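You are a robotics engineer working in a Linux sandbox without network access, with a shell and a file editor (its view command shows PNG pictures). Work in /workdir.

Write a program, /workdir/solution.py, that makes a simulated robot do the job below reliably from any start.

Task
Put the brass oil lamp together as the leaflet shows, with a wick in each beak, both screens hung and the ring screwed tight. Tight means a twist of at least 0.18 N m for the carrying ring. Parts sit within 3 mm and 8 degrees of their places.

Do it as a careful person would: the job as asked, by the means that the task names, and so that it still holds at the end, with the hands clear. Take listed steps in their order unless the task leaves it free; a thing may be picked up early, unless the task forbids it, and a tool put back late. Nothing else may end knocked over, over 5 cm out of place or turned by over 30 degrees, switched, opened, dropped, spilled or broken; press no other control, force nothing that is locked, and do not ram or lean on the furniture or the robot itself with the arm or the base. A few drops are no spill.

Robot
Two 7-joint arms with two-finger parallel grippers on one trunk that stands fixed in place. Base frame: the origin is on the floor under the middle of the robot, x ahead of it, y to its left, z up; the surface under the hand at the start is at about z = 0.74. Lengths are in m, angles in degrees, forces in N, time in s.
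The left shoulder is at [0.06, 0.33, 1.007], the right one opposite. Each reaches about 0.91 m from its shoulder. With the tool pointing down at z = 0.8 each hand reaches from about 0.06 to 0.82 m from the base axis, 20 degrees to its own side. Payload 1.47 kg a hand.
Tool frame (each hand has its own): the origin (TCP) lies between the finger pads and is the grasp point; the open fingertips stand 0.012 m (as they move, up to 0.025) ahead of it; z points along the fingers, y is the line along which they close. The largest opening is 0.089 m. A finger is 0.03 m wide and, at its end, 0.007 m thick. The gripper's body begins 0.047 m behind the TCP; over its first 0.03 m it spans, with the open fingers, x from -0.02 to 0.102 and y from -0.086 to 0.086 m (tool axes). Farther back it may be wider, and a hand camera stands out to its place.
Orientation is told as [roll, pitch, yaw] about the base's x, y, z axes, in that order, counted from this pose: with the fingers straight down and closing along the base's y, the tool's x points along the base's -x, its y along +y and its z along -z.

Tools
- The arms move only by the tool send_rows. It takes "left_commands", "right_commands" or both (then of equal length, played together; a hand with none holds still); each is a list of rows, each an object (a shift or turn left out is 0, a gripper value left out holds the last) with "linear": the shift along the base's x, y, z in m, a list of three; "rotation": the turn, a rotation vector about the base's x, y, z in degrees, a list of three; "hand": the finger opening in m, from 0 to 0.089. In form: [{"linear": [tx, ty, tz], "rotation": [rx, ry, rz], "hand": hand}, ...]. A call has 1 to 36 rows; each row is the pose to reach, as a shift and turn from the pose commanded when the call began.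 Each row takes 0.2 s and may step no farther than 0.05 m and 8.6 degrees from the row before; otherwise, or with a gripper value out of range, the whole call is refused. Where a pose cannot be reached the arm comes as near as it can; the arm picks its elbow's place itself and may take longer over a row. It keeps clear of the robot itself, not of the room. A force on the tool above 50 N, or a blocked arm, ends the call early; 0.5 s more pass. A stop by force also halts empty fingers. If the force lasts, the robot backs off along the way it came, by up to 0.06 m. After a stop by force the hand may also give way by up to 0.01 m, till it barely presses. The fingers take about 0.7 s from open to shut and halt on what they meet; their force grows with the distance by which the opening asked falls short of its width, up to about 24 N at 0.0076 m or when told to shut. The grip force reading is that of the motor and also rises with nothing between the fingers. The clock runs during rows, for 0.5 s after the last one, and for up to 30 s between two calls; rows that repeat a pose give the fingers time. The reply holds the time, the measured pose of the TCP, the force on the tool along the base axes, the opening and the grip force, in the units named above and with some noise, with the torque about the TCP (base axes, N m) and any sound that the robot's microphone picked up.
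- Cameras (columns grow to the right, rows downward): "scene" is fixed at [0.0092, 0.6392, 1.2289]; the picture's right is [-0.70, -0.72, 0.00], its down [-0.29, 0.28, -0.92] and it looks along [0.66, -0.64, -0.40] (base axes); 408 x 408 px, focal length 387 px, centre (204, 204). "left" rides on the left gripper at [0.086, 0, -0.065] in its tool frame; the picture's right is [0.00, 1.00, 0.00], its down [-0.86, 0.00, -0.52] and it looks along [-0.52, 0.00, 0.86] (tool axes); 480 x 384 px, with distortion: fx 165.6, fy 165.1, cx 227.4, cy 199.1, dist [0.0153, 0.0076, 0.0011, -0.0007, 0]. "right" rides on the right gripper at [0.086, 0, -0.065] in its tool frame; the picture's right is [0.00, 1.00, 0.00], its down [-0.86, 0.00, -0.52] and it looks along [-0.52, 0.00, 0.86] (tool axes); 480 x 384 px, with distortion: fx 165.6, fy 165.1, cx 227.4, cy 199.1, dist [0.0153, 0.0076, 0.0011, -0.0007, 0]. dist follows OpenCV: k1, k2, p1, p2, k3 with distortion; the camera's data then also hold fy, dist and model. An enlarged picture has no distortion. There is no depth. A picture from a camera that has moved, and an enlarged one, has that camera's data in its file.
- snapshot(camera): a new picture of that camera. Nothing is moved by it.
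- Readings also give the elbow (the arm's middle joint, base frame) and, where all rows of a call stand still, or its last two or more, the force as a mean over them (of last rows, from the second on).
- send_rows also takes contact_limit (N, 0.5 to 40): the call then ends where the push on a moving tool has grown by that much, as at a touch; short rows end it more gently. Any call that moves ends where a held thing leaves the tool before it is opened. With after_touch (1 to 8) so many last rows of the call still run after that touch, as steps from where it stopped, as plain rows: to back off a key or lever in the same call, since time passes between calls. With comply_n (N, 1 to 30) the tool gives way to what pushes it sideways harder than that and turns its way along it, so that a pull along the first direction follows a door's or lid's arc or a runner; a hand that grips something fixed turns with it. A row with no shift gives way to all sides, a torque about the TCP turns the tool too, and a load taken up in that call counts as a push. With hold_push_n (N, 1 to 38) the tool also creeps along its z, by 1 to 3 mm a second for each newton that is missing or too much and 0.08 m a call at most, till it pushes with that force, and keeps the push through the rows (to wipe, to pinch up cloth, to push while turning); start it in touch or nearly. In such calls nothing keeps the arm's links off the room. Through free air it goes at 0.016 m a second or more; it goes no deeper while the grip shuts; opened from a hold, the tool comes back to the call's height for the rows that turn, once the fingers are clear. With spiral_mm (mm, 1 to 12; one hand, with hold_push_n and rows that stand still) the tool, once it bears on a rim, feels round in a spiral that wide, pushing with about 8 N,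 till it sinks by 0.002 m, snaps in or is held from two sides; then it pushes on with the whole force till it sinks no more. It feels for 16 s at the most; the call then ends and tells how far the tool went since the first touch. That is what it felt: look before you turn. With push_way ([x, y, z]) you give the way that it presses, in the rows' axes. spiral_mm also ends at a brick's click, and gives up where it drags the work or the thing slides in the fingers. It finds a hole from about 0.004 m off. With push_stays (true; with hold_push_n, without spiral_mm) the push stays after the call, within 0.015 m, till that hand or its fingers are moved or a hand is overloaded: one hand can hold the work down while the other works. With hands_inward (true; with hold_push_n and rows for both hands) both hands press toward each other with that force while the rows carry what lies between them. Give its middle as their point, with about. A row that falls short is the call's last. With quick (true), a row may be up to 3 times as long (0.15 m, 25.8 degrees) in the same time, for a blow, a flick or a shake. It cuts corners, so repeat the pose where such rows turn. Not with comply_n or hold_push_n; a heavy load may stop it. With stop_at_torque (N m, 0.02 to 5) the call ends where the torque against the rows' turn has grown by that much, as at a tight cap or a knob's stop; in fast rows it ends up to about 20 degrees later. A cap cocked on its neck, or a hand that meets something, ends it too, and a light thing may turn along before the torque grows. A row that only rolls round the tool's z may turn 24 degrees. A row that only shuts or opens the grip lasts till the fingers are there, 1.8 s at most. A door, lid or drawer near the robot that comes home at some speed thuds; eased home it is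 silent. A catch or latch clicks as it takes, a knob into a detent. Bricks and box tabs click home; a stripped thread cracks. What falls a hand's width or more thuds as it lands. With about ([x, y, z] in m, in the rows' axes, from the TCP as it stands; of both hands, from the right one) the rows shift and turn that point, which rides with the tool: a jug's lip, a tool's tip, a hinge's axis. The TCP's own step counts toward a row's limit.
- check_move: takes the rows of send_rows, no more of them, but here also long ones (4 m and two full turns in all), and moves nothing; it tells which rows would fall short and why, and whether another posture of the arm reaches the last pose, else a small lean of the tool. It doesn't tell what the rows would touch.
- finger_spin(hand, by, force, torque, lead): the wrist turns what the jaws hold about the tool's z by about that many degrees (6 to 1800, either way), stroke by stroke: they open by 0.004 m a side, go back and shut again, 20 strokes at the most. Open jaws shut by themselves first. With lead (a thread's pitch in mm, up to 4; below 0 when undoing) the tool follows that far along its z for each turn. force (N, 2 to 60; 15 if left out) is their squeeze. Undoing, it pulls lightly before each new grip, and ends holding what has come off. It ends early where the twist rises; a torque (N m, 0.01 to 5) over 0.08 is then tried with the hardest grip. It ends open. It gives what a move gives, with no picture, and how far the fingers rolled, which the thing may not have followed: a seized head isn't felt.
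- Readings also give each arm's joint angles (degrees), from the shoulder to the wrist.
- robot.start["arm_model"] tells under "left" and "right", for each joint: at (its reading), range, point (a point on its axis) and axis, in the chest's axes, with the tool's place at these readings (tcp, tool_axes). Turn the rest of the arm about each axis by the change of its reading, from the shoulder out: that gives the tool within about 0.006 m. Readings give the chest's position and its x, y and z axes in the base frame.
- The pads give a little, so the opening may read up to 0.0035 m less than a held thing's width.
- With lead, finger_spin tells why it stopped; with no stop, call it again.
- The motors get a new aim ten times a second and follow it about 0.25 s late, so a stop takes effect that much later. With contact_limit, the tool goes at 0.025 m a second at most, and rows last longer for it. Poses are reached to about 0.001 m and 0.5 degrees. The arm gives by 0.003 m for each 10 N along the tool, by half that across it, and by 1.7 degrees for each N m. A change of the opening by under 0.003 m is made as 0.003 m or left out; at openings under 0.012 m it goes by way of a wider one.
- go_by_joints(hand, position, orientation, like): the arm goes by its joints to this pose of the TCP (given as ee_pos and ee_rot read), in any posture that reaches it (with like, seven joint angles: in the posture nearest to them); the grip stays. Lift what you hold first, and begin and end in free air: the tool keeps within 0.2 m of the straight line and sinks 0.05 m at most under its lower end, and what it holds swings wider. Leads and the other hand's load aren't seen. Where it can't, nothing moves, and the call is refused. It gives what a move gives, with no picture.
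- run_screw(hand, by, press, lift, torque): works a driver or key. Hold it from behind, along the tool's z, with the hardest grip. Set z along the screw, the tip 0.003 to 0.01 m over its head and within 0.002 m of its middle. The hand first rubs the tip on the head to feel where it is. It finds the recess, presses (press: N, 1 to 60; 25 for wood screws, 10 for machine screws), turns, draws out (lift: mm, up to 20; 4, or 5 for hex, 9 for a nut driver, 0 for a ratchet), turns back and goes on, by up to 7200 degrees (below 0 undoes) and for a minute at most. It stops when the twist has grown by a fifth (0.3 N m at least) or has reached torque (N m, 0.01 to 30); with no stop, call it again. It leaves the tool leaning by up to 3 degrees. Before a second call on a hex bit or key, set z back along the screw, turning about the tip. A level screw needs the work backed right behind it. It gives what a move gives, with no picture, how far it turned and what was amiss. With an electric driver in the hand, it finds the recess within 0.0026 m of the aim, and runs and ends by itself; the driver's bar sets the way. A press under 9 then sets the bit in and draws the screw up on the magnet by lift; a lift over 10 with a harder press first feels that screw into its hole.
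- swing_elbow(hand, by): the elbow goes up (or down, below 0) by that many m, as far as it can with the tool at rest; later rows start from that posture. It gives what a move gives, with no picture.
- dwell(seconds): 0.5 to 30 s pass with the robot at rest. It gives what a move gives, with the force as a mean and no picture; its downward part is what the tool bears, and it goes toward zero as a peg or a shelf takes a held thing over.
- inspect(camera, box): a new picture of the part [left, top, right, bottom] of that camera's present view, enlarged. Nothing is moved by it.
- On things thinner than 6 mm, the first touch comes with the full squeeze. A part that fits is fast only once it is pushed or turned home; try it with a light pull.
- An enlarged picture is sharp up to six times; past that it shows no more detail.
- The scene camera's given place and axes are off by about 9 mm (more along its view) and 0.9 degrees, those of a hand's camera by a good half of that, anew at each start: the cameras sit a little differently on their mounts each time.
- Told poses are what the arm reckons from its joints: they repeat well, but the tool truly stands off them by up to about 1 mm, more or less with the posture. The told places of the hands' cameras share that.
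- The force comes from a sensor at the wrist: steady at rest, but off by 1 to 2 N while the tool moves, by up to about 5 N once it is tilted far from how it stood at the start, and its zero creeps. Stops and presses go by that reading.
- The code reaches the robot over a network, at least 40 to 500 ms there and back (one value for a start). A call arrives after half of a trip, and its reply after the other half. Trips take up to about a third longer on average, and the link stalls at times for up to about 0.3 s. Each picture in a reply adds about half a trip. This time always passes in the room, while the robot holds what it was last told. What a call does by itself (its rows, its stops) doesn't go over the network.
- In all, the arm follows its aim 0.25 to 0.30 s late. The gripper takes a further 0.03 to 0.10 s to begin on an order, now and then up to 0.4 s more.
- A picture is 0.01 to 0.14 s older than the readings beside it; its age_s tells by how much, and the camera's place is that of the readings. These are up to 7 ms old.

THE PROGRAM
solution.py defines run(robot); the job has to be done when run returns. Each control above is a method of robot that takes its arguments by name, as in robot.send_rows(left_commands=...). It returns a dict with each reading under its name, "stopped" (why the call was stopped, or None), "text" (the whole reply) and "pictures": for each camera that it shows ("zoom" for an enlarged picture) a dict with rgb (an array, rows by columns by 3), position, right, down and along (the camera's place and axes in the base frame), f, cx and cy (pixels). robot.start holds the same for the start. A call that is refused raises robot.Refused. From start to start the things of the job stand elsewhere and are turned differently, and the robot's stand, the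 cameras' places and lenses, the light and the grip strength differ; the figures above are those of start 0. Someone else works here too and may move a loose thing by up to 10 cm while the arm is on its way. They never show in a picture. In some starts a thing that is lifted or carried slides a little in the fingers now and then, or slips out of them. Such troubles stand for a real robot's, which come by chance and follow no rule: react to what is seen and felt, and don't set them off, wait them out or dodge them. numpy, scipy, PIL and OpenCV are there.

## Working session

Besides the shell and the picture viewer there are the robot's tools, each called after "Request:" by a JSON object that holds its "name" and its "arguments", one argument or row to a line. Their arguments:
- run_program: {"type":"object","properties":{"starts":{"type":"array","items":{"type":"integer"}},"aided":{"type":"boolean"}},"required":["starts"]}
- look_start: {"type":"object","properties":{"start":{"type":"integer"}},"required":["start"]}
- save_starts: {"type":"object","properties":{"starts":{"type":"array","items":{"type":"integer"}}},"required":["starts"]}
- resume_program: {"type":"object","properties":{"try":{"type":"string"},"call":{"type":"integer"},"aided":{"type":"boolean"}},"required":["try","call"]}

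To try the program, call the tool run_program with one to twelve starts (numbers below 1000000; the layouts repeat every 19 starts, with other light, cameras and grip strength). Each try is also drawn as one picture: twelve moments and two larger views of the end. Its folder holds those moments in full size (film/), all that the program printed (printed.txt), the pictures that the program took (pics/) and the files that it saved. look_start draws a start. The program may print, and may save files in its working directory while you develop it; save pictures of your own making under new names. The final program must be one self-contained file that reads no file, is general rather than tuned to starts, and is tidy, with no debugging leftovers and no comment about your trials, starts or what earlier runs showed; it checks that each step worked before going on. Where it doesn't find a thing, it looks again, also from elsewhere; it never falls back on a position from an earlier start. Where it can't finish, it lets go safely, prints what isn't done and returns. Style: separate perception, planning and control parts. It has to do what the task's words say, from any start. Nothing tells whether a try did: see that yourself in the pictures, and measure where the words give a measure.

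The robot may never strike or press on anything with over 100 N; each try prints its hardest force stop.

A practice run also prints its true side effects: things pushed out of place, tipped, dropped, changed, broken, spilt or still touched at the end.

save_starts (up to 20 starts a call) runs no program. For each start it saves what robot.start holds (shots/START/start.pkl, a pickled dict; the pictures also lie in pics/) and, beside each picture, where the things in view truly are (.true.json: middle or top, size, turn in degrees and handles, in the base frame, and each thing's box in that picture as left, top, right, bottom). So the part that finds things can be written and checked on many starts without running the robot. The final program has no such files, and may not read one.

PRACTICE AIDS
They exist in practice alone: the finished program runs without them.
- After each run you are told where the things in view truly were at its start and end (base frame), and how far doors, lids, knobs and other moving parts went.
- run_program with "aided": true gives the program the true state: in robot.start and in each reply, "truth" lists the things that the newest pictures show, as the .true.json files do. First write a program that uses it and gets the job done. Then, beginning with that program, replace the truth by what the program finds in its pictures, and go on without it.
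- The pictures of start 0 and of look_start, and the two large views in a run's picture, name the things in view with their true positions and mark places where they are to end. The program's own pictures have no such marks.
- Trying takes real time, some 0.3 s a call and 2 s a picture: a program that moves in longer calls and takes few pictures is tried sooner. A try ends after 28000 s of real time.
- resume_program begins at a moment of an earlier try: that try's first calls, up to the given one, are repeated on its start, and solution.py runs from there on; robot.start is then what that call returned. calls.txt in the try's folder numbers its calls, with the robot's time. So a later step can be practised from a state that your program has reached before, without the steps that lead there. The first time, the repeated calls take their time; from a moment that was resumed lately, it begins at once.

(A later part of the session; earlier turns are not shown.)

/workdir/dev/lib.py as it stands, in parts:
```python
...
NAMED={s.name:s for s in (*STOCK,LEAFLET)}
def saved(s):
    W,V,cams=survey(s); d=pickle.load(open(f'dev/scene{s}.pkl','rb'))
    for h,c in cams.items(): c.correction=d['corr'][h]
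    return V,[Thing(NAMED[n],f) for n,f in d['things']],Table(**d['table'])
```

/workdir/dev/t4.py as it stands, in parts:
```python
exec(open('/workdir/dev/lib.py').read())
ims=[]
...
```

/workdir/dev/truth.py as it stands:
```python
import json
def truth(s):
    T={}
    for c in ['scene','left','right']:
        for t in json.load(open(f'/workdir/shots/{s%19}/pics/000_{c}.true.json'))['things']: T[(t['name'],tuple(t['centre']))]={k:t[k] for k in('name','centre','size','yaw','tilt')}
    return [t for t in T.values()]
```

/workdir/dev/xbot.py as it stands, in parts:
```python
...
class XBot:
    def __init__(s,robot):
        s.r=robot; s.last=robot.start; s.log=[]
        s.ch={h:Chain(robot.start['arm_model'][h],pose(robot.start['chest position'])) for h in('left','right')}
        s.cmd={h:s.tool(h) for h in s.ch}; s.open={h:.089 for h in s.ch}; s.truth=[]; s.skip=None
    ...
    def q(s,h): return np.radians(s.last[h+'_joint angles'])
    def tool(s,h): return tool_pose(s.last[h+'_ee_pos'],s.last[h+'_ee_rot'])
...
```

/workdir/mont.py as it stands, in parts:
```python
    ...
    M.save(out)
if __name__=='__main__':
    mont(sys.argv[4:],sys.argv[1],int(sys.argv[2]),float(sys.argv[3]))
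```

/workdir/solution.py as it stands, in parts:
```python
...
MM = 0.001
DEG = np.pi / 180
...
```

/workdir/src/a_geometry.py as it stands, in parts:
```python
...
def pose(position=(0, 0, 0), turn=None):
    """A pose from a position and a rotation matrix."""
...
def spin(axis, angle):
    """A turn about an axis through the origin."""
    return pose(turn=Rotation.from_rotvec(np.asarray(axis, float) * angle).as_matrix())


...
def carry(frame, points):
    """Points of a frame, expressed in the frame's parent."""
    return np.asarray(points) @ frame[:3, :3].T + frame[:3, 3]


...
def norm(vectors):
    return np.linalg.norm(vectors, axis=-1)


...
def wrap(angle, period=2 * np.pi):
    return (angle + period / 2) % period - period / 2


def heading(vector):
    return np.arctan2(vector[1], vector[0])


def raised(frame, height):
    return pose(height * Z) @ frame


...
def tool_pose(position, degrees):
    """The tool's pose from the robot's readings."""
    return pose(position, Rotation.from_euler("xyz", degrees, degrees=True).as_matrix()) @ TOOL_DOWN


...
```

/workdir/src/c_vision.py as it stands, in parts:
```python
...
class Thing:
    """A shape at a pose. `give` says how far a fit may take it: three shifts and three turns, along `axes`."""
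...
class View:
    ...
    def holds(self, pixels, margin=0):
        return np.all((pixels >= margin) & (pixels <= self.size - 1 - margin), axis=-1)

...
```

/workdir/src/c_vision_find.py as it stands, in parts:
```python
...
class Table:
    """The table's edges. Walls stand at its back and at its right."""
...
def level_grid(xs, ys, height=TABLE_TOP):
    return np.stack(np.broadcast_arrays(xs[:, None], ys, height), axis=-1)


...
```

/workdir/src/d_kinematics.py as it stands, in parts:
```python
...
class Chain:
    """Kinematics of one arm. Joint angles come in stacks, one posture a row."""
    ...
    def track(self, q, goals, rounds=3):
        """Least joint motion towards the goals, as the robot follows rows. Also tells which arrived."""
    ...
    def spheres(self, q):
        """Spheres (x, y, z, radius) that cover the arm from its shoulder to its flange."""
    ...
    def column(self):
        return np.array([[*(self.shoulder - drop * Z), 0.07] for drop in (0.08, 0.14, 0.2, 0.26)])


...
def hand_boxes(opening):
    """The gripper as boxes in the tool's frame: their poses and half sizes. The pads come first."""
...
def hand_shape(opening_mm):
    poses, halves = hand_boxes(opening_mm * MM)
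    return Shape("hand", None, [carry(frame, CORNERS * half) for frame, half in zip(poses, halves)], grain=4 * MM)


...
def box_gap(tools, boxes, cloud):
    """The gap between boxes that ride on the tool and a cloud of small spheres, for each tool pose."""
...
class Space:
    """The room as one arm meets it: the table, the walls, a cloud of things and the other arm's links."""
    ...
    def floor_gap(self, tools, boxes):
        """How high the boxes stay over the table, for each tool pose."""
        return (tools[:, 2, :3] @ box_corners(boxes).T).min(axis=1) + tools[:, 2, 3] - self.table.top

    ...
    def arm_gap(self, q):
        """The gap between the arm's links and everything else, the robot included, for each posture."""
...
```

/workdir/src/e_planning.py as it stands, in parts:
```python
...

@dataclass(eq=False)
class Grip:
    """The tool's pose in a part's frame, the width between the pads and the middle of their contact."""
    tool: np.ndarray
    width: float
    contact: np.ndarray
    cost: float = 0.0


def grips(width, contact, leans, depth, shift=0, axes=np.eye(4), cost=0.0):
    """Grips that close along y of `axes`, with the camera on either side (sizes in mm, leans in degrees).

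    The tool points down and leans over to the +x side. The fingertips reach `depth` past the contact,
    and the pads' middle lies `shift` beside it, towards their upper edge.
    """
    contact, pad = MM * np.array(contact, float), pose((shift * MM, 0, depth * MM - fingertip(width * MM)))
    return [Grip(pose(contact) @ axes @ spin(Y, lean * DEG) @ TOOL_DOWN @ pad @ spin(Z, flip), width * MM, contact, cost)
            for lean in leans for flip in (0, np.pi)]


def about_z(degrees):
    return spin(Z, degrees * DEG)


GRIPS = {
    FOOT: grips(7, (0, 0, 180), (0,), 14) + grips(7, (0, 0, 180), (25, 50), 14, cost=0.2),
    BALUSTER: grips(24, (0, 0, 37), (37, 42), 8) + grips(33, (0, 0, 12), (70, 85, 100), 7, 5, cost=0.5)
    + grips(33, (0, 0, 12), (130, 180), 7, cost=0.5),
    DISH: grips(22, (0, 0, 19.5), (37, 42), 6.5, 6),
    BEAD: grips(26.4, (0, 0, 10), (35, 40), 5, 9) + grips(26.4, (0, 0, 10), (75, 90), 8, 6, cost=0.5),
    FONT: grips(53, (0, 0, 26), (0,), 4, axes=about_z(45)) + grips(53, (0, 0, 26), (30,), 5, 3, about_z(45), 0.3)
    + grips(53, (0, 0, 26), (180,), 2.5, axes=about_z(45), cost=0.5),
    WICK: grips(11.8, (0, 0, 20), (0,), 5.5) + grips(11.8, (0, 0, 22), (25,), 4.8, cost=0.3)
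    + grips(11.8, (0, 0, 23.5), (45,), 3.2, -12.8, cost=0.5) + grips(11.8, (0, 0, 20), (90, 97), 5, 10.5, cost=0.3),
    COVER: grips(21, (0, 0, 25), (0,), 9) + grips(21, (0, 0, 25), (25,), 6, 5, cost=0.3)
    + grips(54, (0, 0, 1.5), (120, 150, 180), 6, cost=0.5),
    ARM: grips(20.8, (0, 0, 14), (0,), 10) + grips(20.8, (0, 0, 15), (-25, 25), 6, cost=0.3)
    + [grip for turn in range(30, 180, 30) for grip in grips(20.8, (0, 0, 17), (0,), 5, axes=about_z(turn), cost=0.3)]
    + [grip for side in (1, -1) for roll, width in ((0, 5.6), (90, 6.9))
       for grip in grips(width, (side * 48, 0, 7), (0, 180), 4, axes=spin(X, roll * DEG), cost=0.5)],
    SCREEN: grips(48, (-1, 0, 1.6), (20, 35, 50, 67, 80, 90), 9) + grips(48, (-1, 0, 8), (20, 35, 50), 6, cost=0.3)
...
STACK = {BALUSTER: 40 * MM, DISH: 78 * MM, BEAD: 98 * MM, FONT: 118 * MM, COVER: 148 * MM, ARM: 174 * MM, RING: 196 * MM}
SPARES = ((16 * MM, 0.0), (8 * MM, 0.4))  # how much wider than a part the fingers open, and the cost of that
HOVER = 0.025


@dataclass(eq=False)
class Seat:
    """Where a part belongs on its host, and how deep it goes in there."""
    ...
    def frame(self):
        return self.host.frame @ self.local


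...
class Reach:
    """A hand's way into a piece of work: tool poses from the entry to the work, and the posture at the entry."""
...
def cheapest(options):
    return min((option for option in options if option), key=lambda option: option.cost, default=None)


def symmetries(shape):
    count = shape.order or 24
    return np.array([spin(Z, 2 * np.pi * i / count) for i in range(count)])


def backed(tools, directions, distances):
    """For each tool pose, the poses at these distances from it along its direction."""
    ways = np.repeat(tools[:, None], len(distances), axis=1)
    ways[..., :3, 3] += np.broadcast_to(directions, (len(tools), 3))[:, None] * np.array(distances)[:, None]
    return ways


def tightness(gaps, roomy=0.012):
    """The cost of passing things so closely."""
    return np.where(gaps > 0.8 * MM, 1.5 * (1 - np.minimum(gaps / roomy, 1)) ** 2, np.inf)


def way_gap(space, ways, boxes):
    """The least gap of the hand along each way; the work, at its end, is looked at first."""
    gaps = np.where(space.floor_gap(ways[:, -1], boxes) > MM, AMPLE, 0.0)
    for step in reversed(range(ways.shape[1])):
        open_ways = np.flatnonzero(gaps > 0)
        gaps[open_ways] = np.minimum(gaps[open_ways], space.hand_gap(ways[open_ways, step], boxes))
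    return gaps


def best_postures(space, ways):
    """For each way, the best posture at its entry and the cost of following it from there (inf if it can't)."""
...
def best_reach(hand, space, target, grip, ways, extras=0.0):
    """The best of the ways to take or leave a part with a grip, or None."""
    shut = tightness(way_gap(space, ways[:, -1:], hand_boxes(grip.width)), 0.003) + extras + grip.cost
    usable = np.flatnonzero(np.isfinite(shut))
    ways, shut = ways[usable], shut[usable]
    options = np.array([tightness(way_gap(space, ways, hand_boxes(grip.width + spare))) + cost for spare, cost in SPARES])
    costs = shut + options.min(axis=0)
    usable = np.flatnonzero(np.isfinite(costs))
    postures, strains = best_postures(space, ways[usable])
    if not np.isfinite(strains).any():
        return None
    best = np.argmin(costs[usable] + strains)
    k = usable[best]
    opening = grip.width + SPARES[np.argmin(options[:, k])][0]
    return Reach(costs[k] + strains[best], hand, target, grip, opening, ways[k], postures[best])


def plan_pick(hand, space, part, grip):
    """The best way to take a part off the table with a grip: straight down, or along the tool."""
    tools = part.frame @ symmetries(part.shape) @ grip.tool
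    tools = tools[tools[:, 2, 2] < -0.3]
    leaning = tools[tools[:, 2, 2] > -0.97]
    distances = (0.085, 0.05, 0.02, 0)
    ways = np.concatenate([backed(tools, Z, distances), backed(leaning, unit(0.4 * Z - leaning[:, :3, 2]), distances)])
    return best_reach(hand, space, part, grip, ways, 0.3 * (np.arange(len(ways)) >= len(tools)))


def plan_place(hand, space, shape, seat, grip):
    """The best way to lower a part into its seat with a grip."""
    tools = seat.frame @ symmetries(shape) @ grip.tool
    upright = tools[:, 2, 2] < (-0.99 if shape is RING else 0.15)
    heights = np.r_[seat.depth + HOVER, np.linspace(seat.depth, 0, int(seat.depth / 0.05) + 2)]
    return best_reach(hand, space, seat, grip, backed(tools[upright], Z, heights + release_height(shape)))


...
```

View /workdir/v/a.png

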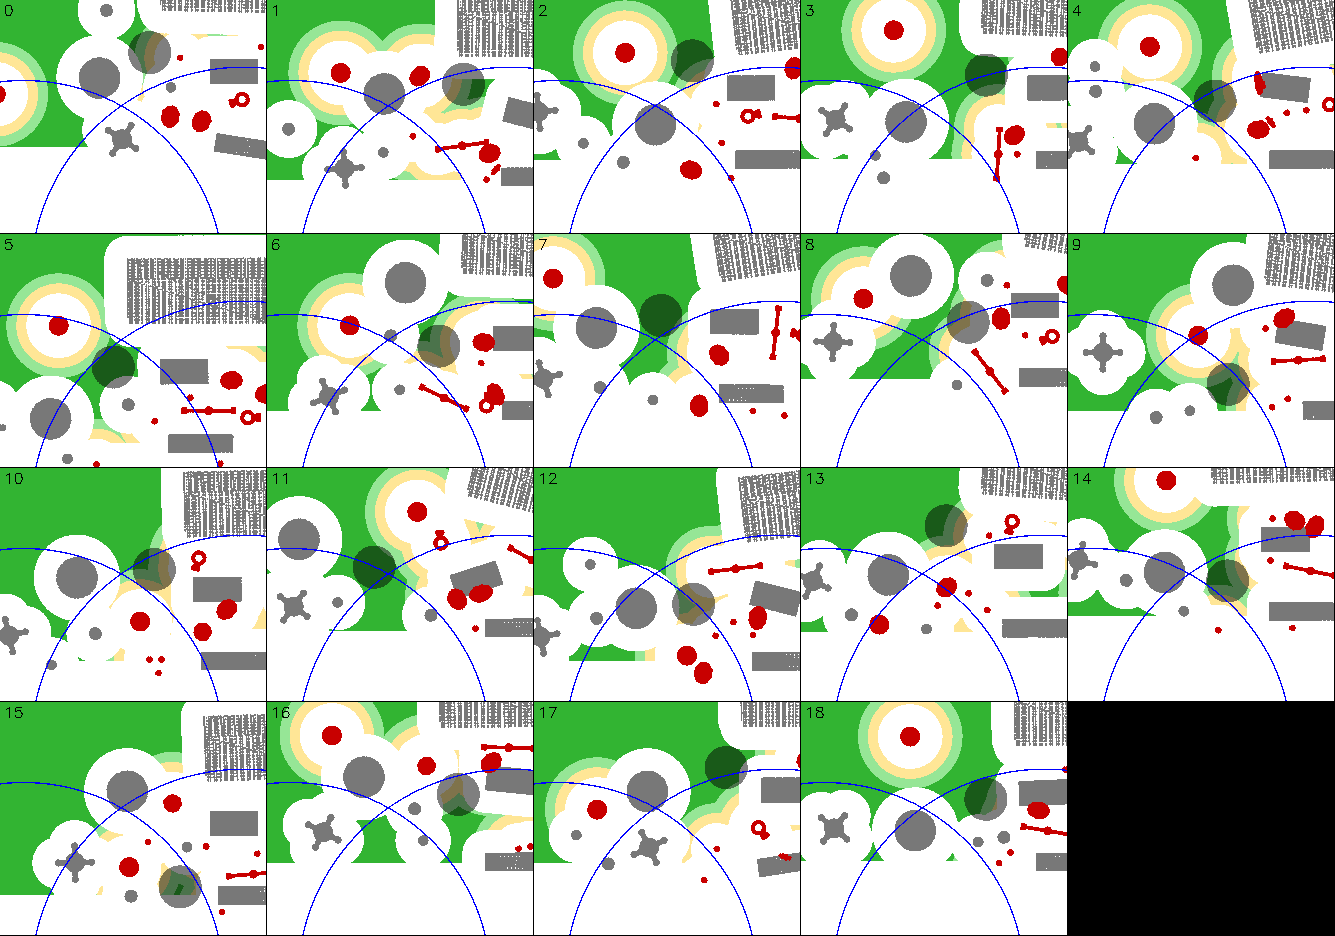

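```bash
cd /workdir && python3 - <<'E'
p='src/e_planning.py'; s=open(p).read()
s=s.replace('''    shut = tightness(way_gap(space, ways[:, -1:], hand_boxes(grip.width)), 0.003) + extras + grip.cost
    usable = np.flatnonzero(np.isfinite(shut))
    ways, shut = ways[usable], shut[usable]
    options = np.array([tightness(way_gap(space, ways, hand_boxes(grip.width + spare))) + cost for spare, cost in SPARES])
    costs = shut + options.min(axis=0)
    usable = np.flatnonzero(np.isfinite(costs))
''','''    near = norm(ways[..., :3, 3] - 0.25 * ways[..., :3, 2] - hand.chain.shoulder).max(axis=1) < 0.75
    near &= space.floor_gap(ways[:, -1], hand_boxes(grip.width)) > MM
    ways, extras = ways[near], np.broadcast_to(extras, len(ways))[near]
    options = np.array([tightness(way_gap(space, ways, hand_boxes(grip.width + spare))) + cost for spare, cost in SPARES])
    costs = grip.cost + extras + options.min(axis=0)
    usable = np.flatnonzero(np.isfinite(costs))
''')
s=s.replace('''    gaps = np.where(space.floor_gap(ways[:, -1], boxes) > MM, AMPLE, 0.0)
    for step in reversed(range(ways.shape[1])):
        open_ways = np.flatnonzero(gaps > 0)
''','''    gaps = np.full(len(ways), AMPLE)
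    for step in reversed(range(ways.shape[1])):
        open_ways = np.flatnonzero(gaps > 0)
''')
s=s.replace('''def plan_pick(hand''','''def plan_pick(hand''')
s+='''

@dataclass
class World:
    """What is known of the table, the things on it and the hands. `lamp` lists the foot and what is on it."""
    table: Table
    hands: list
    things: list = field(default_factory=list)
    lamp: list = field(default_factory=list)

    def other(self, hand):
        return self.hands[hand is self.hands[0]]

    def loose(self, shape=None):
        held = [hand.load for hand in self.hands]
        return [thing for thing in self.things if thing not in self.lamp + held and shape in (None, thing.shape)]

    def mounted(self, shape):
        return [thing for thing in self.lamp if thing.shape is shape]

    def cloud(self, ignoring=()):
        return np.vstack([np.empty((0, 4))] + [thing.cloud for thing in self.things if thing not in ignoring])

    def space(self, hand, posture=None, ignoring=()):
        """The room for a hand, with the other arm where it is or else in the given posture."""
        other = self.other(hand)
        tools, links = other.chain.spheres(other.q if posture is None else posture)
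        gripper = Thing(hand_shape(round(other.opening / MM)), tools[0])
        cloud = np.vstack([self.cloud([hand.load, *ignoring]), gripper.cloud])
        return Space(hand.chain, self.table, cloud, np.vstack([links[0], other.chain.column()]))

    def free_space(self, hand, ignoring=()):
        """The room for a hand once the other one is out of the way."""
        return self.space(hand, self.other(hand).home, ignoring)


def free_seats(world, shape):
    """The seats on the lamp that wait for a part of this shape."""
    foot = world.lamp[0]
    if shape is WICK:
        seats = [Seat(world.mounted(FONT)[0], turn @ pose((50 * MM, 0, 18.4 * MM)), 11.6 * MM) for turn in symmetries(FONT)]
    elif shape is SCREEN:
        seats = [Seat(world.mounted(ARM)[0], turn @ pose((88 * MM, 0, 1.7 * MM)), 13.3 * MM) for turn in symmetries(ARM)]
    else:
        host = world.mounted(FONT)[0] if shape is ARM else foot
        height = foot.frame[2, 3] + STACK[shape] - host.frame[2, 3]
        turn = wrap(CROSSWISE - heading(host.frame[:2, 0]), np.pi / 2 if shape is ARM else 2 * np.pi)
        turn = CROSSWISE - heading(host.frame[:2, 0]) - turn if shape is ARM else turn
        seats = [Seat(host, pose(height * Z) @ spin(Z, turn), FOOT.height - STACK[shape])]
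    return [seat for seat in seats if all(norm(seat.frame[:3, 3] - part.frame[:3, 3]) > 0.01 for part in world.mounted(shape))]


def plan_fetch(world, parts, seats):
    """The best pick of one of the parts: by a hand that can seat it, or else pass it to the other."""
    shape = parts[0].shape
    spaces = {hand: world.free_space(hand) for hand in world.hands}

    @cache
    def place(hand, grip):
        return cheapest(plan_place(hand, spaces[hand], shape, seat, grip) for seat in seats)

    picks, best, least = [], None, np.inf
    for grip in sorted(GRIPS[shape], key=lambda grip: grip.cost):
        if least < GOOD_ENOUGH + 2 * grip.cost:
            break
        for hand in world.hands:
            pick = cheapest(plan_pick(hand, spaces[hand], part, grip) for part in parts)
            if pick and pick.cost < least:
                picks.append(pick)
                if place(hand, grip) and pick.cost + place(hand, grip).cost < least:
                    best, least = pick, pick.cost + place(hand, grip).cost
    for pick in sorted(picks, key=lambda pick: pick.cost)[:6]:
        taker = world.other(pick.hand)
        if pick.cost + PASSING < least:
            onward = [place(taker, grip) for grip in GRIPS[shape]]
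            if plan_meeting(world, pick.hand, pick.target, pick.grip, onward):
                return pick
    return best


def mating_grips(shape, held, onward):
    """How the other hand can take a held part, clear of the hand that holds it: (cost, place, way in the part's frame)."""
    holding = Thing(hand_shape(round(held.width / MM)), held.tool).cloud
    parting = np.vstack([Thing(hand_shape(round((held.width + SPARES[1][0]) / MM)), held.tool @ pose(-back * Z)).cloud
                         for back in (0, 0.015, 0.04)])
    options = []
    for place in filter(None, onward):
        tools = symmetries(shape) @ place.grip.tool
        ways = backed(tools, -tools[:, :3, 2], (0.085, 0.04, 0.015, 0))
        open_hand = hand_boxes(place.grip.width + SPARES[0][0])
        gaps = box_gap(ways.reshape(-1, 4, 4), open_hand, holding).reshape(len(ways), -1).min(axis=1)
        gaps = np.minimum(gaps, box_gap(tools, hand_boxes(place.grip.width), np.vstack([holding, parting])))
        if gaps.max() > 2.5 * MM:
            options.append((place.cost + tightness(gaps.max()), place, ways[np.argmax(gaps)]))
    return sorted(options, key=lambda option: option[0])


def plan_meeting(world, giver, part, held, onward):
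    """Where one hand passes a part to the other, for one of the onward places: the ways of both, or None."""
    taker, table, random = world.other(giver), world.table, np.random.default_rng(0)
    spaces = {hand: world.free_space(hand, [part]) for hand in world.hands}
    giving = backed(held.tool[None], -held.tool[:3, 2], (0, 0.04, 0.085))[0]
    for _, place, taking in mating_grips(part.shape, held, onward)[:3]:
        frames = np.tile(np.eye(4), (6000, 1, 1))
        frames[:, :3, :3] = Rotation.random(len(frames), random).as_matrix()
        frames[:, :3, 3] = random.uniform((table.front + 0.06, -0.25, table.top + 0.1), (0.62, 0.25, table.top + 0.32), (len(frames), 3))
        sides = ((giver, giving, held, SPARES[1][0]), (taker, taking, place.grip, SPARES[0][0]))
        for hand, way, _, _ in sides:
            ahead = frames[:, :3, :3] @ way[0, :3, 2]
            frames = frames[(ahead[:, 2] < 0.1) & (ahead[:, 0] > -0.3) & (ahead[:, 1] * hand.side < 0.1)]
        frames = frames[:250]
        costs, postures = 3 * (frames[:, 2, 3] - table.top), []
        for hand, way, grip, spare in sides:
            ways, boxes = frames[:, None] @ way, hand_boxes(grip.width + spare)
            gaps = np.minimum(way_gap(spaces[hand], ways[:, [0, -1]], boxes), spaces[hand].floor_gap(ways[:, -1], boxes))
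            entries, strains = best_postures(spaces[hand], ways)
            costs = costs + strains + 2 * tightness(gaps - 0.015)
            postures.append(entries)
        for k in np.argsort(costs)[:min(np.isfinite(costs).sum(), 10)]:
            arrived = taker.chain.track(postures[1][k], frames[k] @ taking[-1:], rounds=8)[0]
            if world.space(taker, postures[0][k], [part]).arm_gap(np.vstack([postures[1][k], arrived])).min() > 0.01:
                return [Reach(costs[k], hand, part, grip, grip.width + spare, frames[k] @ way, entries[k])
                        for (hand, way, grip, spare), entries in zip(sides, postures)]
    return None


def distances_to(things, spots):
    """How far each spot on the table is from each thing, seen from above."""
    return np.array([cKDTree(thing.cloud[:, :2]).query(spots[:, :2])[0] for thing in things])


def choose_site(world):
    """Where to build the lamp: in good reach of both hands and away from the parts that go on late.

    Returns the foot's place and the parts that have to be set aside for it.
    """
    foot, table = world.lamp[0], world.table
    spots = level_grid(np.arange(max(table.front + 0.08, 0.36), 0.64, 0.01), np.arange(-0.16, 0.17, 0.01)).reshape(-1, 3)
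    spots = np.vstack([foot.frame[:3, 3], spots])
    things = world.loose()
    distances = distances_to(things, spots)
    blocking = distances < 0.072
    blocking[:, 0] = False
    costs = 0.7 * (np.arange(len(spots)) > 0) + 3 * abs(spots[:, 1])
    for hand in world.hands:
        costs += (np.maximum(norm((spots - hand.chain.shoulder)[:, :2]) - 0.54, 0) / 0.05) ** 2
    for thing, distance, blocks in zip(things, distances, blocking):
        late = thing.shape in (WICK, COVER, ARM, SCREEN, RING)
        crowding = (1.5 if late else 0.3) * np.maximum(1 - (distance - 0.07) / (0.08 if late else 0.04), 0) ** 2
        moving = np.inf if thing.shape not in GRIPS else 1.5 if thing.frame[2, 2] > 0.99 else 3.0
        costs += np.where(blocks, moving, crowding)
    best = np.argmin(costs)
    return spots[best], [thing for thing, blocks in zip(things, blocking) if blocks[best]]


def spare_seats(world, part, frame, site):
    """Free spots on the table for a part that lies as in this pose, near it and well away from the lamp's site."""
    table = world.table
    spots = level_grid(np.arange(table.front, table.back, 0.03), np.arange(table.right, table.left, 0.03)).reshape(-1, 3)
    room = distances_to([thing for thing in world.things if thing is not part], spots).min(axis=0) - part.shape.radius
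    usable = table.holds(spots, part.shape.radius + 0.04) & (room > 0.025) & (norm(spots - site) > part.shape.radius + 0.15)
    reach = np.min([norm(spots - hand.chain.shoulder) for hand in world.hands], axis=0)
    costs = norm(spots - part.middle) + 4 * np.maximum(0.06 - room, 0) + 2 * np.maximum(reach - 0.55, 0)
    low = np.r_[carry(frame, part.shape.middle)[:2], carry(frame, part.shape.vertices)[:, 2].min()]
    return [Seat(Thing(part.shape, pose(spot - low) @ frame), np.eye(4), 0.05) for spot in spots[usable][np.argsort(costs[usable])[:3]]]


def plan_shift(world, site):
    """How a hand takes the foot by its rod to the site: the pick, and the least height that clears the things."""
    foot = world.lamp[0]
    shift = site - foot.frame[:3, 3]
    path = foot.frame[:3, 3] + np.linspace(0, 1, 40)[:, None] * shift
    passed = [thing for thing, distance in zip(world.loose(), distances_to(world.loose(), path)) if distance.min() < 0.07]
    lift = max([thing.cloud[:, 2].max() - world.table.top + 0.004 for thing in passed], default=0) + 0.008
    picks = []
    for hand, grip in itertools.product(world.hands, GRIPS[FOOT]):
        tools = foot.frame @ symmetries(FOOT) @ grip.tool
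        steps = [(0.085, 0), (0, 0), (lift, 0), (lift, 0.33), (lift, 0.67), (lift, 1), (0, 1), (0.085, 1)]
        ways = np.stack([pose(height * Z + share * shift) @ tools for height, share in steps], axis=1)
        picks.append(best_reach(hand, world.free_space(hand, [foot]), foot, grip, ways))
    pick = cheapest(picks)
    return pick and replace(pick, way=pick.way[:2]), lift
'''
s=s.replace('''HOVER = 0.025
''','''HOVER = 0.025
CROSSWISE = 110 * DEG  # the way the screen arm is to point, so that the right hand reaches both its ends
GOOD_ENOUGH, PASSING = 1.5, 4.0  # costs: of a plan that needs no rival, and of passing a part between the hands
''')
open(p,'w').write(s)
E
cat > dev/tplan.py <<'E'
exec(open('/workdir/dev/lib.py').read())
class H:
    def __init__(s,st,n):
        s.name=n; s.side=1 if n=='left' else -1; s.chain=Chain(st['arm_model'][n],pose(st['chest position'])); s.opening=.089; s.load=None
        s.home=s.q=s.chain.postures([tool_pose([.3,s.side*.36,1.12],[0,0,180])])[0][0]
def world(s):
    d=pickle.load(open(f'dev/scene{s}.pkl','rb')); st=pickle.load(open(f'shots/{s}/start.pkl','rb'))
    w=World(Table(**d['table']),[H(st,n) for n in('left','right')],[Thing(NAMED[n],f) for n,f in d['things']]); w.lamp=w.loose(FOOT)
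    for t in w.things:
        if t.shape is WICK and t.frame[2,2]<.9: t.frame=t.frame@spin(Z,heading(t.frame[2,:2]))
        if t.shape is not LEAFLET and abs(carry(t.frame,t.shape.vertices)[:,2].min()-.74)<.003: t.frame=raised(t.frame,.74-carry(t.frame,t.shape.vertices)[:,2].min())
    return w
def sim(s):
    w=world(s); t0=time.time(); site,aside=choose_site(w); out=f'{s} site {site[:2]} aside {[a.shape.name for a in aside]}'
    for a in aside:
        seats=spare_seats(w,a,a.frame,site); p=plan_fetch(w,[a],seats); out+=f' {p and round(p.cost,1)}'; a.frame=seats[0].frame
    if norm(site-w.lamp[0].frame[:3,3])>.001:
        p,lift=plan_shift(w,site); out+=f' shift {p and (p.hand.name[0],round(float(p.cost),1))} {lift:.3f}'; w.lamp[0].frame=pose(site)
    out+='\n   '
    for shape in (BALUSTER,DISH,BEAD,FONT,WICK,WICK,WICK,WICK,COVER,ARM,SCREEN,SCREEN,RING):
        seats=free_seats(w,shape); p=plan_fetch(w,w.loose(shape),seats); out+=' '+shape.name.split()[-1][:3]+':'
        if not p: out+='NONE'; part=w.loose(shape)[0]; seat=seats[0]
        else:
            part=p.target; h=p.hand; h.load=part; sp=w.free_space(h); q=cheapest(plan_place(h,sp,shape,z,p.grip) for z in seats); out+=f'{h.name[0]}{GRIPS[shape].index(p.grip)}/{p.cost:.1f}'
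            if not q or q.cost>PASSING:
                o=w.other(h); sp=w.free_space(o,[part]); on=[cheapest(plan_place(o,sp,shape,z,g) for z in seats) for g in GRIPS[shape]]
                m=plan_meeting(w,h,part,p.grip,on)
                if m: q=[x for x in on if x and x.grip is m[1].grip][0]; out+=f'>{GRIPS[shape].index(q.grip)}/{m[0].cost:.1f}'
            out+=f'/{q.cost:.1f}'; seat=q.target; h.load=None
        part.frame=seat.frame; w.lamp.append(part)
    print(out,f't={time.time()-t0:.0f}',flush=True)
if __name__=='__main__':
    for s in map(int,sys.argv[1:]): sim(s)
E
export OMP_NUM_THREADS=1 OPENBLAS_NUM_THREADS=1; (python3 dev/tplan.py 5 > /tmp/a.txt 2>&1 &  python3 -m cProfile -s tottime dev/tplan.py 0 2>&1 | head -30 > /tmp/b.txt; wait); cat /tmp/a.txt /tmp/b.txt
```

```text
5 site [0.49 0.01] aside [] shift ('r', 0.0) 0.008
    bal:l1/0.2/0.2 dis:l1/1.1/0.3 bea:r0/0.4/0.3 fon:l2/1.0/0.5 hol:r0/0.3/0.3 hol:l0/0.3/0.3 hol:r0/0.3/0.4 hol:l2/1.2/0.7 cov:l0/0.3/0.0 arm:l0/0.2/0.1 scr:r4/0.3/0.2 scr:r13/1.1/0.4 rin:l5/0.7>0/0.8/0.0 t=35
0 site [0.47 0.03] aside ['oil font'] 0.3 shift ('r', 0.2) 0.032
    bal:l1/0.9/0.2 dis:l1/1.2/0.3 bea:l0/0.3/0.3 fon:l0/0.3/1.2 hol:r0/0.3/0.3 hol:r0/0.5/0.4 hol:r0/0.8/0.4 hol:NONE cov:l0/0.3/0.0 arm:r0/0.2/0.1 scr:r4/0.3/0.2 scr:l8/0.3/0.7 rin:r2/0.3>0/0.7/0.0 t=24
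         2704077 function calls (2681270 primitive calls) in 24.574 seconds

   Ordered by: internal time

   ncalls  tottime  percall  cumtime  percall filename:lineno(function)
      377    5.674    0.015    7.365    0.020 d_kinematics.py:176(arm_gap)
     1664    5.466    0.003   11.144    0.007 d_kinematics.py:135(box_gap)
    82007    4.711    0.000    4.711    0.000 {method 'reduce' of 'numpy.ufunc' objects}
    10651    1.080    0.000    1.080    0.000 {built-in method numpy._core._multiarray_umath.c_einsum}
     2873    0.981    0.000    1.139    0.000 d_kinematics.py:23(forward)
      109    0.472    0.004    0.472    0.004 {method 'argsort' of 'numpy.ndarray' objects}
     1508    0.458    0.000    1.182    0.001 d_kinematics.py:190(sphere_gap)
       59    0.390    0.007    0.493    0.008 d_kinematics.py:160(__init__)
     2437    0.383    0.000    0.759    0.000 a_geometry.py:53(turn_between)
    22962    0.324    0.000    0.945    0.000 _linalg.py:2623(norm)
      484    0.260    0.001    2.364    0.005 d_kinematics.py:39(track)
    57657    0.245    0.000    0.252    0.000 a_geometry.py:48(carry)
       16    0.199    0.012    1.430    0.089 b_shapes.py:58(cloud)
    15480    0.150    0.000    0.150    0.000 {built-in method builtins.abs}
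     1739    0.149    0.000    0.182    0.000 _linalg.py:382(solve)
     3529    0.142    0.000    0.347    0.000 d_kinematics.py:131(box_corners)
     8778    0.137    0.000    0.179    0.000 _index_tricks_impl.py:344(__getitem__)
     2439    0.105    0.000    0.194    0.000 numeric.py:2373(isclose)
    11700    0.103    0.000    0.148    0.000 _stride_tricks_impl.py:340(_broadcast_to)
      436    0.090    0.000    0.404    0.001 d_kinematics.py:77(spheres)
     2439    0.081    0.000    0.101    0.000 _linalg.py:2380(det)
    13901    0.079    0.000    0.079    0.000 {method 'nonzero' of 'numpy.ndarray' objects}
    27363    0.077    0.000    0.106    0.000 _twodim_base_impl.py:176(eye)
```

```bash
cd /workdir && export OMP_NUM_THREADS=1 OPENBLAS_NUM_THREADS=1; (python3 dev/tplan.py 1 2 3 4 6 7 8 9 10 > /tmp/a.txt 2>&1 &  python3 dev/tplan.py 11 12 13 14 15 16 17 18 > /tmp/b.txt 2>&1; wait); cat /tmp/a.txt /tmp/b.txt
```

```text
1 site [0.37 0.  ] aside [] shift ('r', 0.0) 0.046
    bal:l1/0.2/0.1 dis:l1/1.1/0.2 bea:r0/0.4/0.3 fon:r0/0.3/1.2 hol:r0/0.3/0.3 hol:r0/0.3/0.4 hol:l0/0.4/0.4 hol:l5/2.6/0.9 cov:l0/0.3/0.0 arm:l0/0.2/0.1 scr:r4/0.3/0.2 scr:r4/0.6/0.4 rin:r3/0.2>0/0.6/0.0 t=28
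2 site [0.51 0.01] aside ['drip dish'] 1.2 shift ('r', 0.2) 0.008
    bal:l1/0.2/0.2 dis:l1/1.1/0.3 bea:r0/0.3/0.3 fon:l0/0.3/1.2 hol:r0/0.3/0.3 hol:l0/0.3/0.3 hol:r0/0.3/0.4 hol:r0/0.3/0.4 cov:l2/0.7/0.4 arm:r0/0.3/0.1 scr:r6/0.3/0.2 scr:NONE rin:r3/0.7>1/0.7/0.0 t=40
3 site [ 0.43 -0.03] aside [] shift ('r', 0.0) 0.008
    bal:l1/0.2/0.2 dis:l1/1.1/0.3 bea:r0/0.4/0.3 fon:l0/0.3/1.2 hol:r0/0.3/0.3 hol:r0/0.3/0.4 hol:r0/0.3/0.4 hol:r0/0.3/0.4 cov:l2/0.7/0.4 arm:l0/0.2/0.1 scr:r4/0.4/0.2 scr:r11/1.0/1.1 rin:r3/0.2>0/0.6/0.0 t=32
4 site [ 0.41 -0.09] aside [] shift ('r', 0.0) 0.008
    bal:l1/0.3/0.2 dis:r1/1.2/0.2 bea:l0/0.4/0.3 fon:l0/0.3/1.2 hol:r0/0.3/0.3 hol:r0/0.3/0.4 hol:r0/0.7/0.4 hol:NONE cov:l2/0.7/0.4 arm:r0/0.3/0.1 scr:r4/0.4/0.2 scr:NONE rin:r3/0.3>0/0.7/0.0 t=24
6 site [0.37 0.08] aside [] shift ('r', 0.0) 0.034
    bal:l1/0.3/0.1 dis:l1/1.2/0.2 bea:r0/0.4/0.3 fon:r0/0.3/1.2 hol:r0/0.3/0.4 hol:r0/0.3/0.4 hol:r0/0.3/0.4 hol:r0/0.3/0.4 cov:l0/0.3/0.0 arm:l0/0.3/0.1 scr:r4/1.2/0.2 scr:NONE rin:l5/0.7>0/0.8/0.0 t=22
7 site [0.5  0.01] aside [] shift ('r', 0.3) 0.008
    bal:l1/0.2/0.2 dis:l1/1.1/0.3 bea:r0/0.4/0.3 fon:l0/0.3/1.2 hol:r0/0.3/0.3 hol:l0/0.3/0.3 hol:r0/0.3/0.4 hol:r0/1.3/0.4 cov:l0/1.3/0.0 arm:r0/0.2/0.1 scr:l4/0.3/0.2 scr:r4/0.8/0.2 rin:r3/0.3>0/0.7/0.0 t=25
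8 site [0.47 0.03] aside [] shift ('r', 0.0) 0.034
    bal:r1/0.3/0.2 dis:l1/1.2/0.3 bea:l0/0.4/0.3 fon:l0/0.3/1.2 hol:r0/0.3/0.3 hol:r0/0.3/0.4 hol:r0/0.3/0.4 hol:r0/0.6/0.4 cov:l0/0.3/0.0 arm:r0/0.2/0.1 scr:r4/1.0/0.2 scr:l12/1.3/0.4 rin:r2/0.3>0/0.7/0.0 t=22
9 site [ 0.45 -0.08] aside []
    bal:r1/0.3/0.1 dis:r1/1.2/0.2 bea:r0/0.4/0.3 fon:l0/0.3/1.2 hol:l0/0.3/0.3 hol:r0/0.3/0.3 hol:l0/0.3/0.4 hol:r0/0.3/0.4 cov:r0/0.3/0.0 arm:r0/0.3/0.1 scr:r4/0.3/0.2 scr:NONE rin:r2/0.2>0/0.7/0.0 t=29
10 site [0.48 0.  ] aside ['cover'] 0.3 shift ('r', 0.0) 0.008
    bal:l1/0.2/0.2 dis:l1/1.1/0.3 bea:r0/0.4/0.3 fon:l0/0.6/1.2 hol:l0/0.3/0.3 hol:l0/0.3/0.4 hol:l0/0.3/0.4 hol:r0/0.3/0.4 cov:r0/0.3/0.0 arm:r0/0.2/0.1 scr:r7/0.6/0.2 scr:l22/1.4/1.0 rin:r2/0.2>0/0.7/0.0 t=42
11 site [0.42 0.02] aside [] shift ('l', 0.0) 0.008
    bal:r1/0.2/0.2 dis:l1/1.1/0.2 bea:r0/0.3/0.3 fon:l0/0.3/1.2 hol:l0/0.3/0.3 hol:r0/0.3/0.3 hol:r0/0.5/0.4 hol:r0/0.7/0.4 cov:r2/0.7/0.4 arm:r0/0.3/0.1 scr:r20/1.7/0.6 scr:r32/1.7>21/1.0/1.7 rin:r3/0.2>0/0.6/0.0 t=32
12 site [ 0.48 -0.04] aside [] shift ('r', 0.0) 0.008
    bal:l1/0.2/0.2 dis:l1/1.0/0.3 bea:r0/0.3/0.3 fon:l0/0.6/1.2 hol:l0/0.3/0.3 hol:r0/0.3/0.3 hol:l0/0.3/0.4 hol:r2/1.0/0.7 cov:l0/0.3/0.0 arm:r0/0.3/0.1 scr:l4/0.3/0.3 scr:l33/1.6>23/1.0/0.6 rin:r2/0.3>0/0.7/0.0 t=42
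13 site [0.41 0.12] aside ['cover'] 0.4 shift ('r', 0.2) 0.041
    bal:l1/0.2/0.1 dis:l1/1.1/0.2 bea:l0/0.4/0.3 fon:l0/0.3/1.2 hol:r0/0.3/0.4 hol:l0/0.3/0.3 hol:r0/0.3/0.4 hol:l0/0.3/0.4 cov:l0/0.5/0.0 arm:r0/0.2/0.1 scr:r4/0.6/0.2 scr:NONE rin:r2/0.2>0/0.7/0.0 t=32
14 site [ 0.52 -0.02] aside [] shift ('r', 0.0) 0.008
    bal:l1/0.3/0.2 dis:l1/1.1/0.3 bea:r0/0.4/0.3 fon:l0/0.3/1.2 hol:r0/0.3/0.3 hol:r0/0.4/0.4 hol:r0/0.7/0.4 hol:l0/1.4/0.4 cov:NONE arm:r0/0.3/0.1 scr:r20/1.4/0.6 scr:r30/1.1>25/1.4/0.7 rin:r2/0.3>0/0.7/0.0 t=33
15 site [ 0.35 -0.14] aside []
    bal:r1/0.2/0.1 dis:r1/1.2/0.2 bea:l0/0.4/0.3 fon:l0/0.3/1.2 hol:l0/0.3/0.3 hol:r0/0.3/0.3 hol:l0/0.3/0.4 hol:r0/0.3/0.6 cov:l0/0.3/0.0 arm:r0/0.8/0.1 scr:r4/0.3/0.2 scr:NONE rin:r3/0.2>0/0.7/0.0 t=26
16 site [0.42 0.03] aside [] shift ('r', 0.0) 0.050
    bal:l1/0.3/0.1 dis:l1/1.1/0.2 bea:r0/0.4/0.3 fon:l0/0.3/1.2 hol:r0/0.3/0.3 hol:r0/0.5/0.4 hol:r0/0.6/0.4 hol:r0/0.6/0.4 cov:l2/0.7/0.4 arm:r0/0.8/0.1 scr:r7/1.2/0.2 scr:r34/1.6>25/1.0/1.8 rin:r3/0.3>0/0.6/0.0 t=25
17 site [0.48 0.  ] aside ['oil font'] 0.3 shift ('r', 0.2) 0.008
    bal:l1/0.2/0.2 dis:r1/1.2/0.3 bea:r0/0.3/0.3 fon:l0/0.3/1.2 hol:r0/0.3/0.3 hol:l0/0.3/0.3 hol:r0/0.3/0.4 hol:r5/1.7/0.9 cov:l0/0.3/0.0 arm:r0/0.2/0.1 scr:r4/0.4/0.2 scr:NONE rin:r2/0.2>0/0.7/0.0 t=30
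18 site [ 0.43 -0.05] aside [] shift ('r', 0.0) 0.032
    bal:r1/0.2/0.1 dis:r1/1.2/0.2 bea:r0/0.4/0.3 fon:l0/0.3/1.2 hol:l0/0.3/0.3 hol:r0/0.3/0.3 hol:r0/0.3/0.4 hol:r0/0.3/0.4 cov:l2/0.7/0.4 arm:r0/0.3/0.1 scr:r4/0.5/0.2 scr:NONE rin:r2/0.3>0/0.6/0.0 t=37
```

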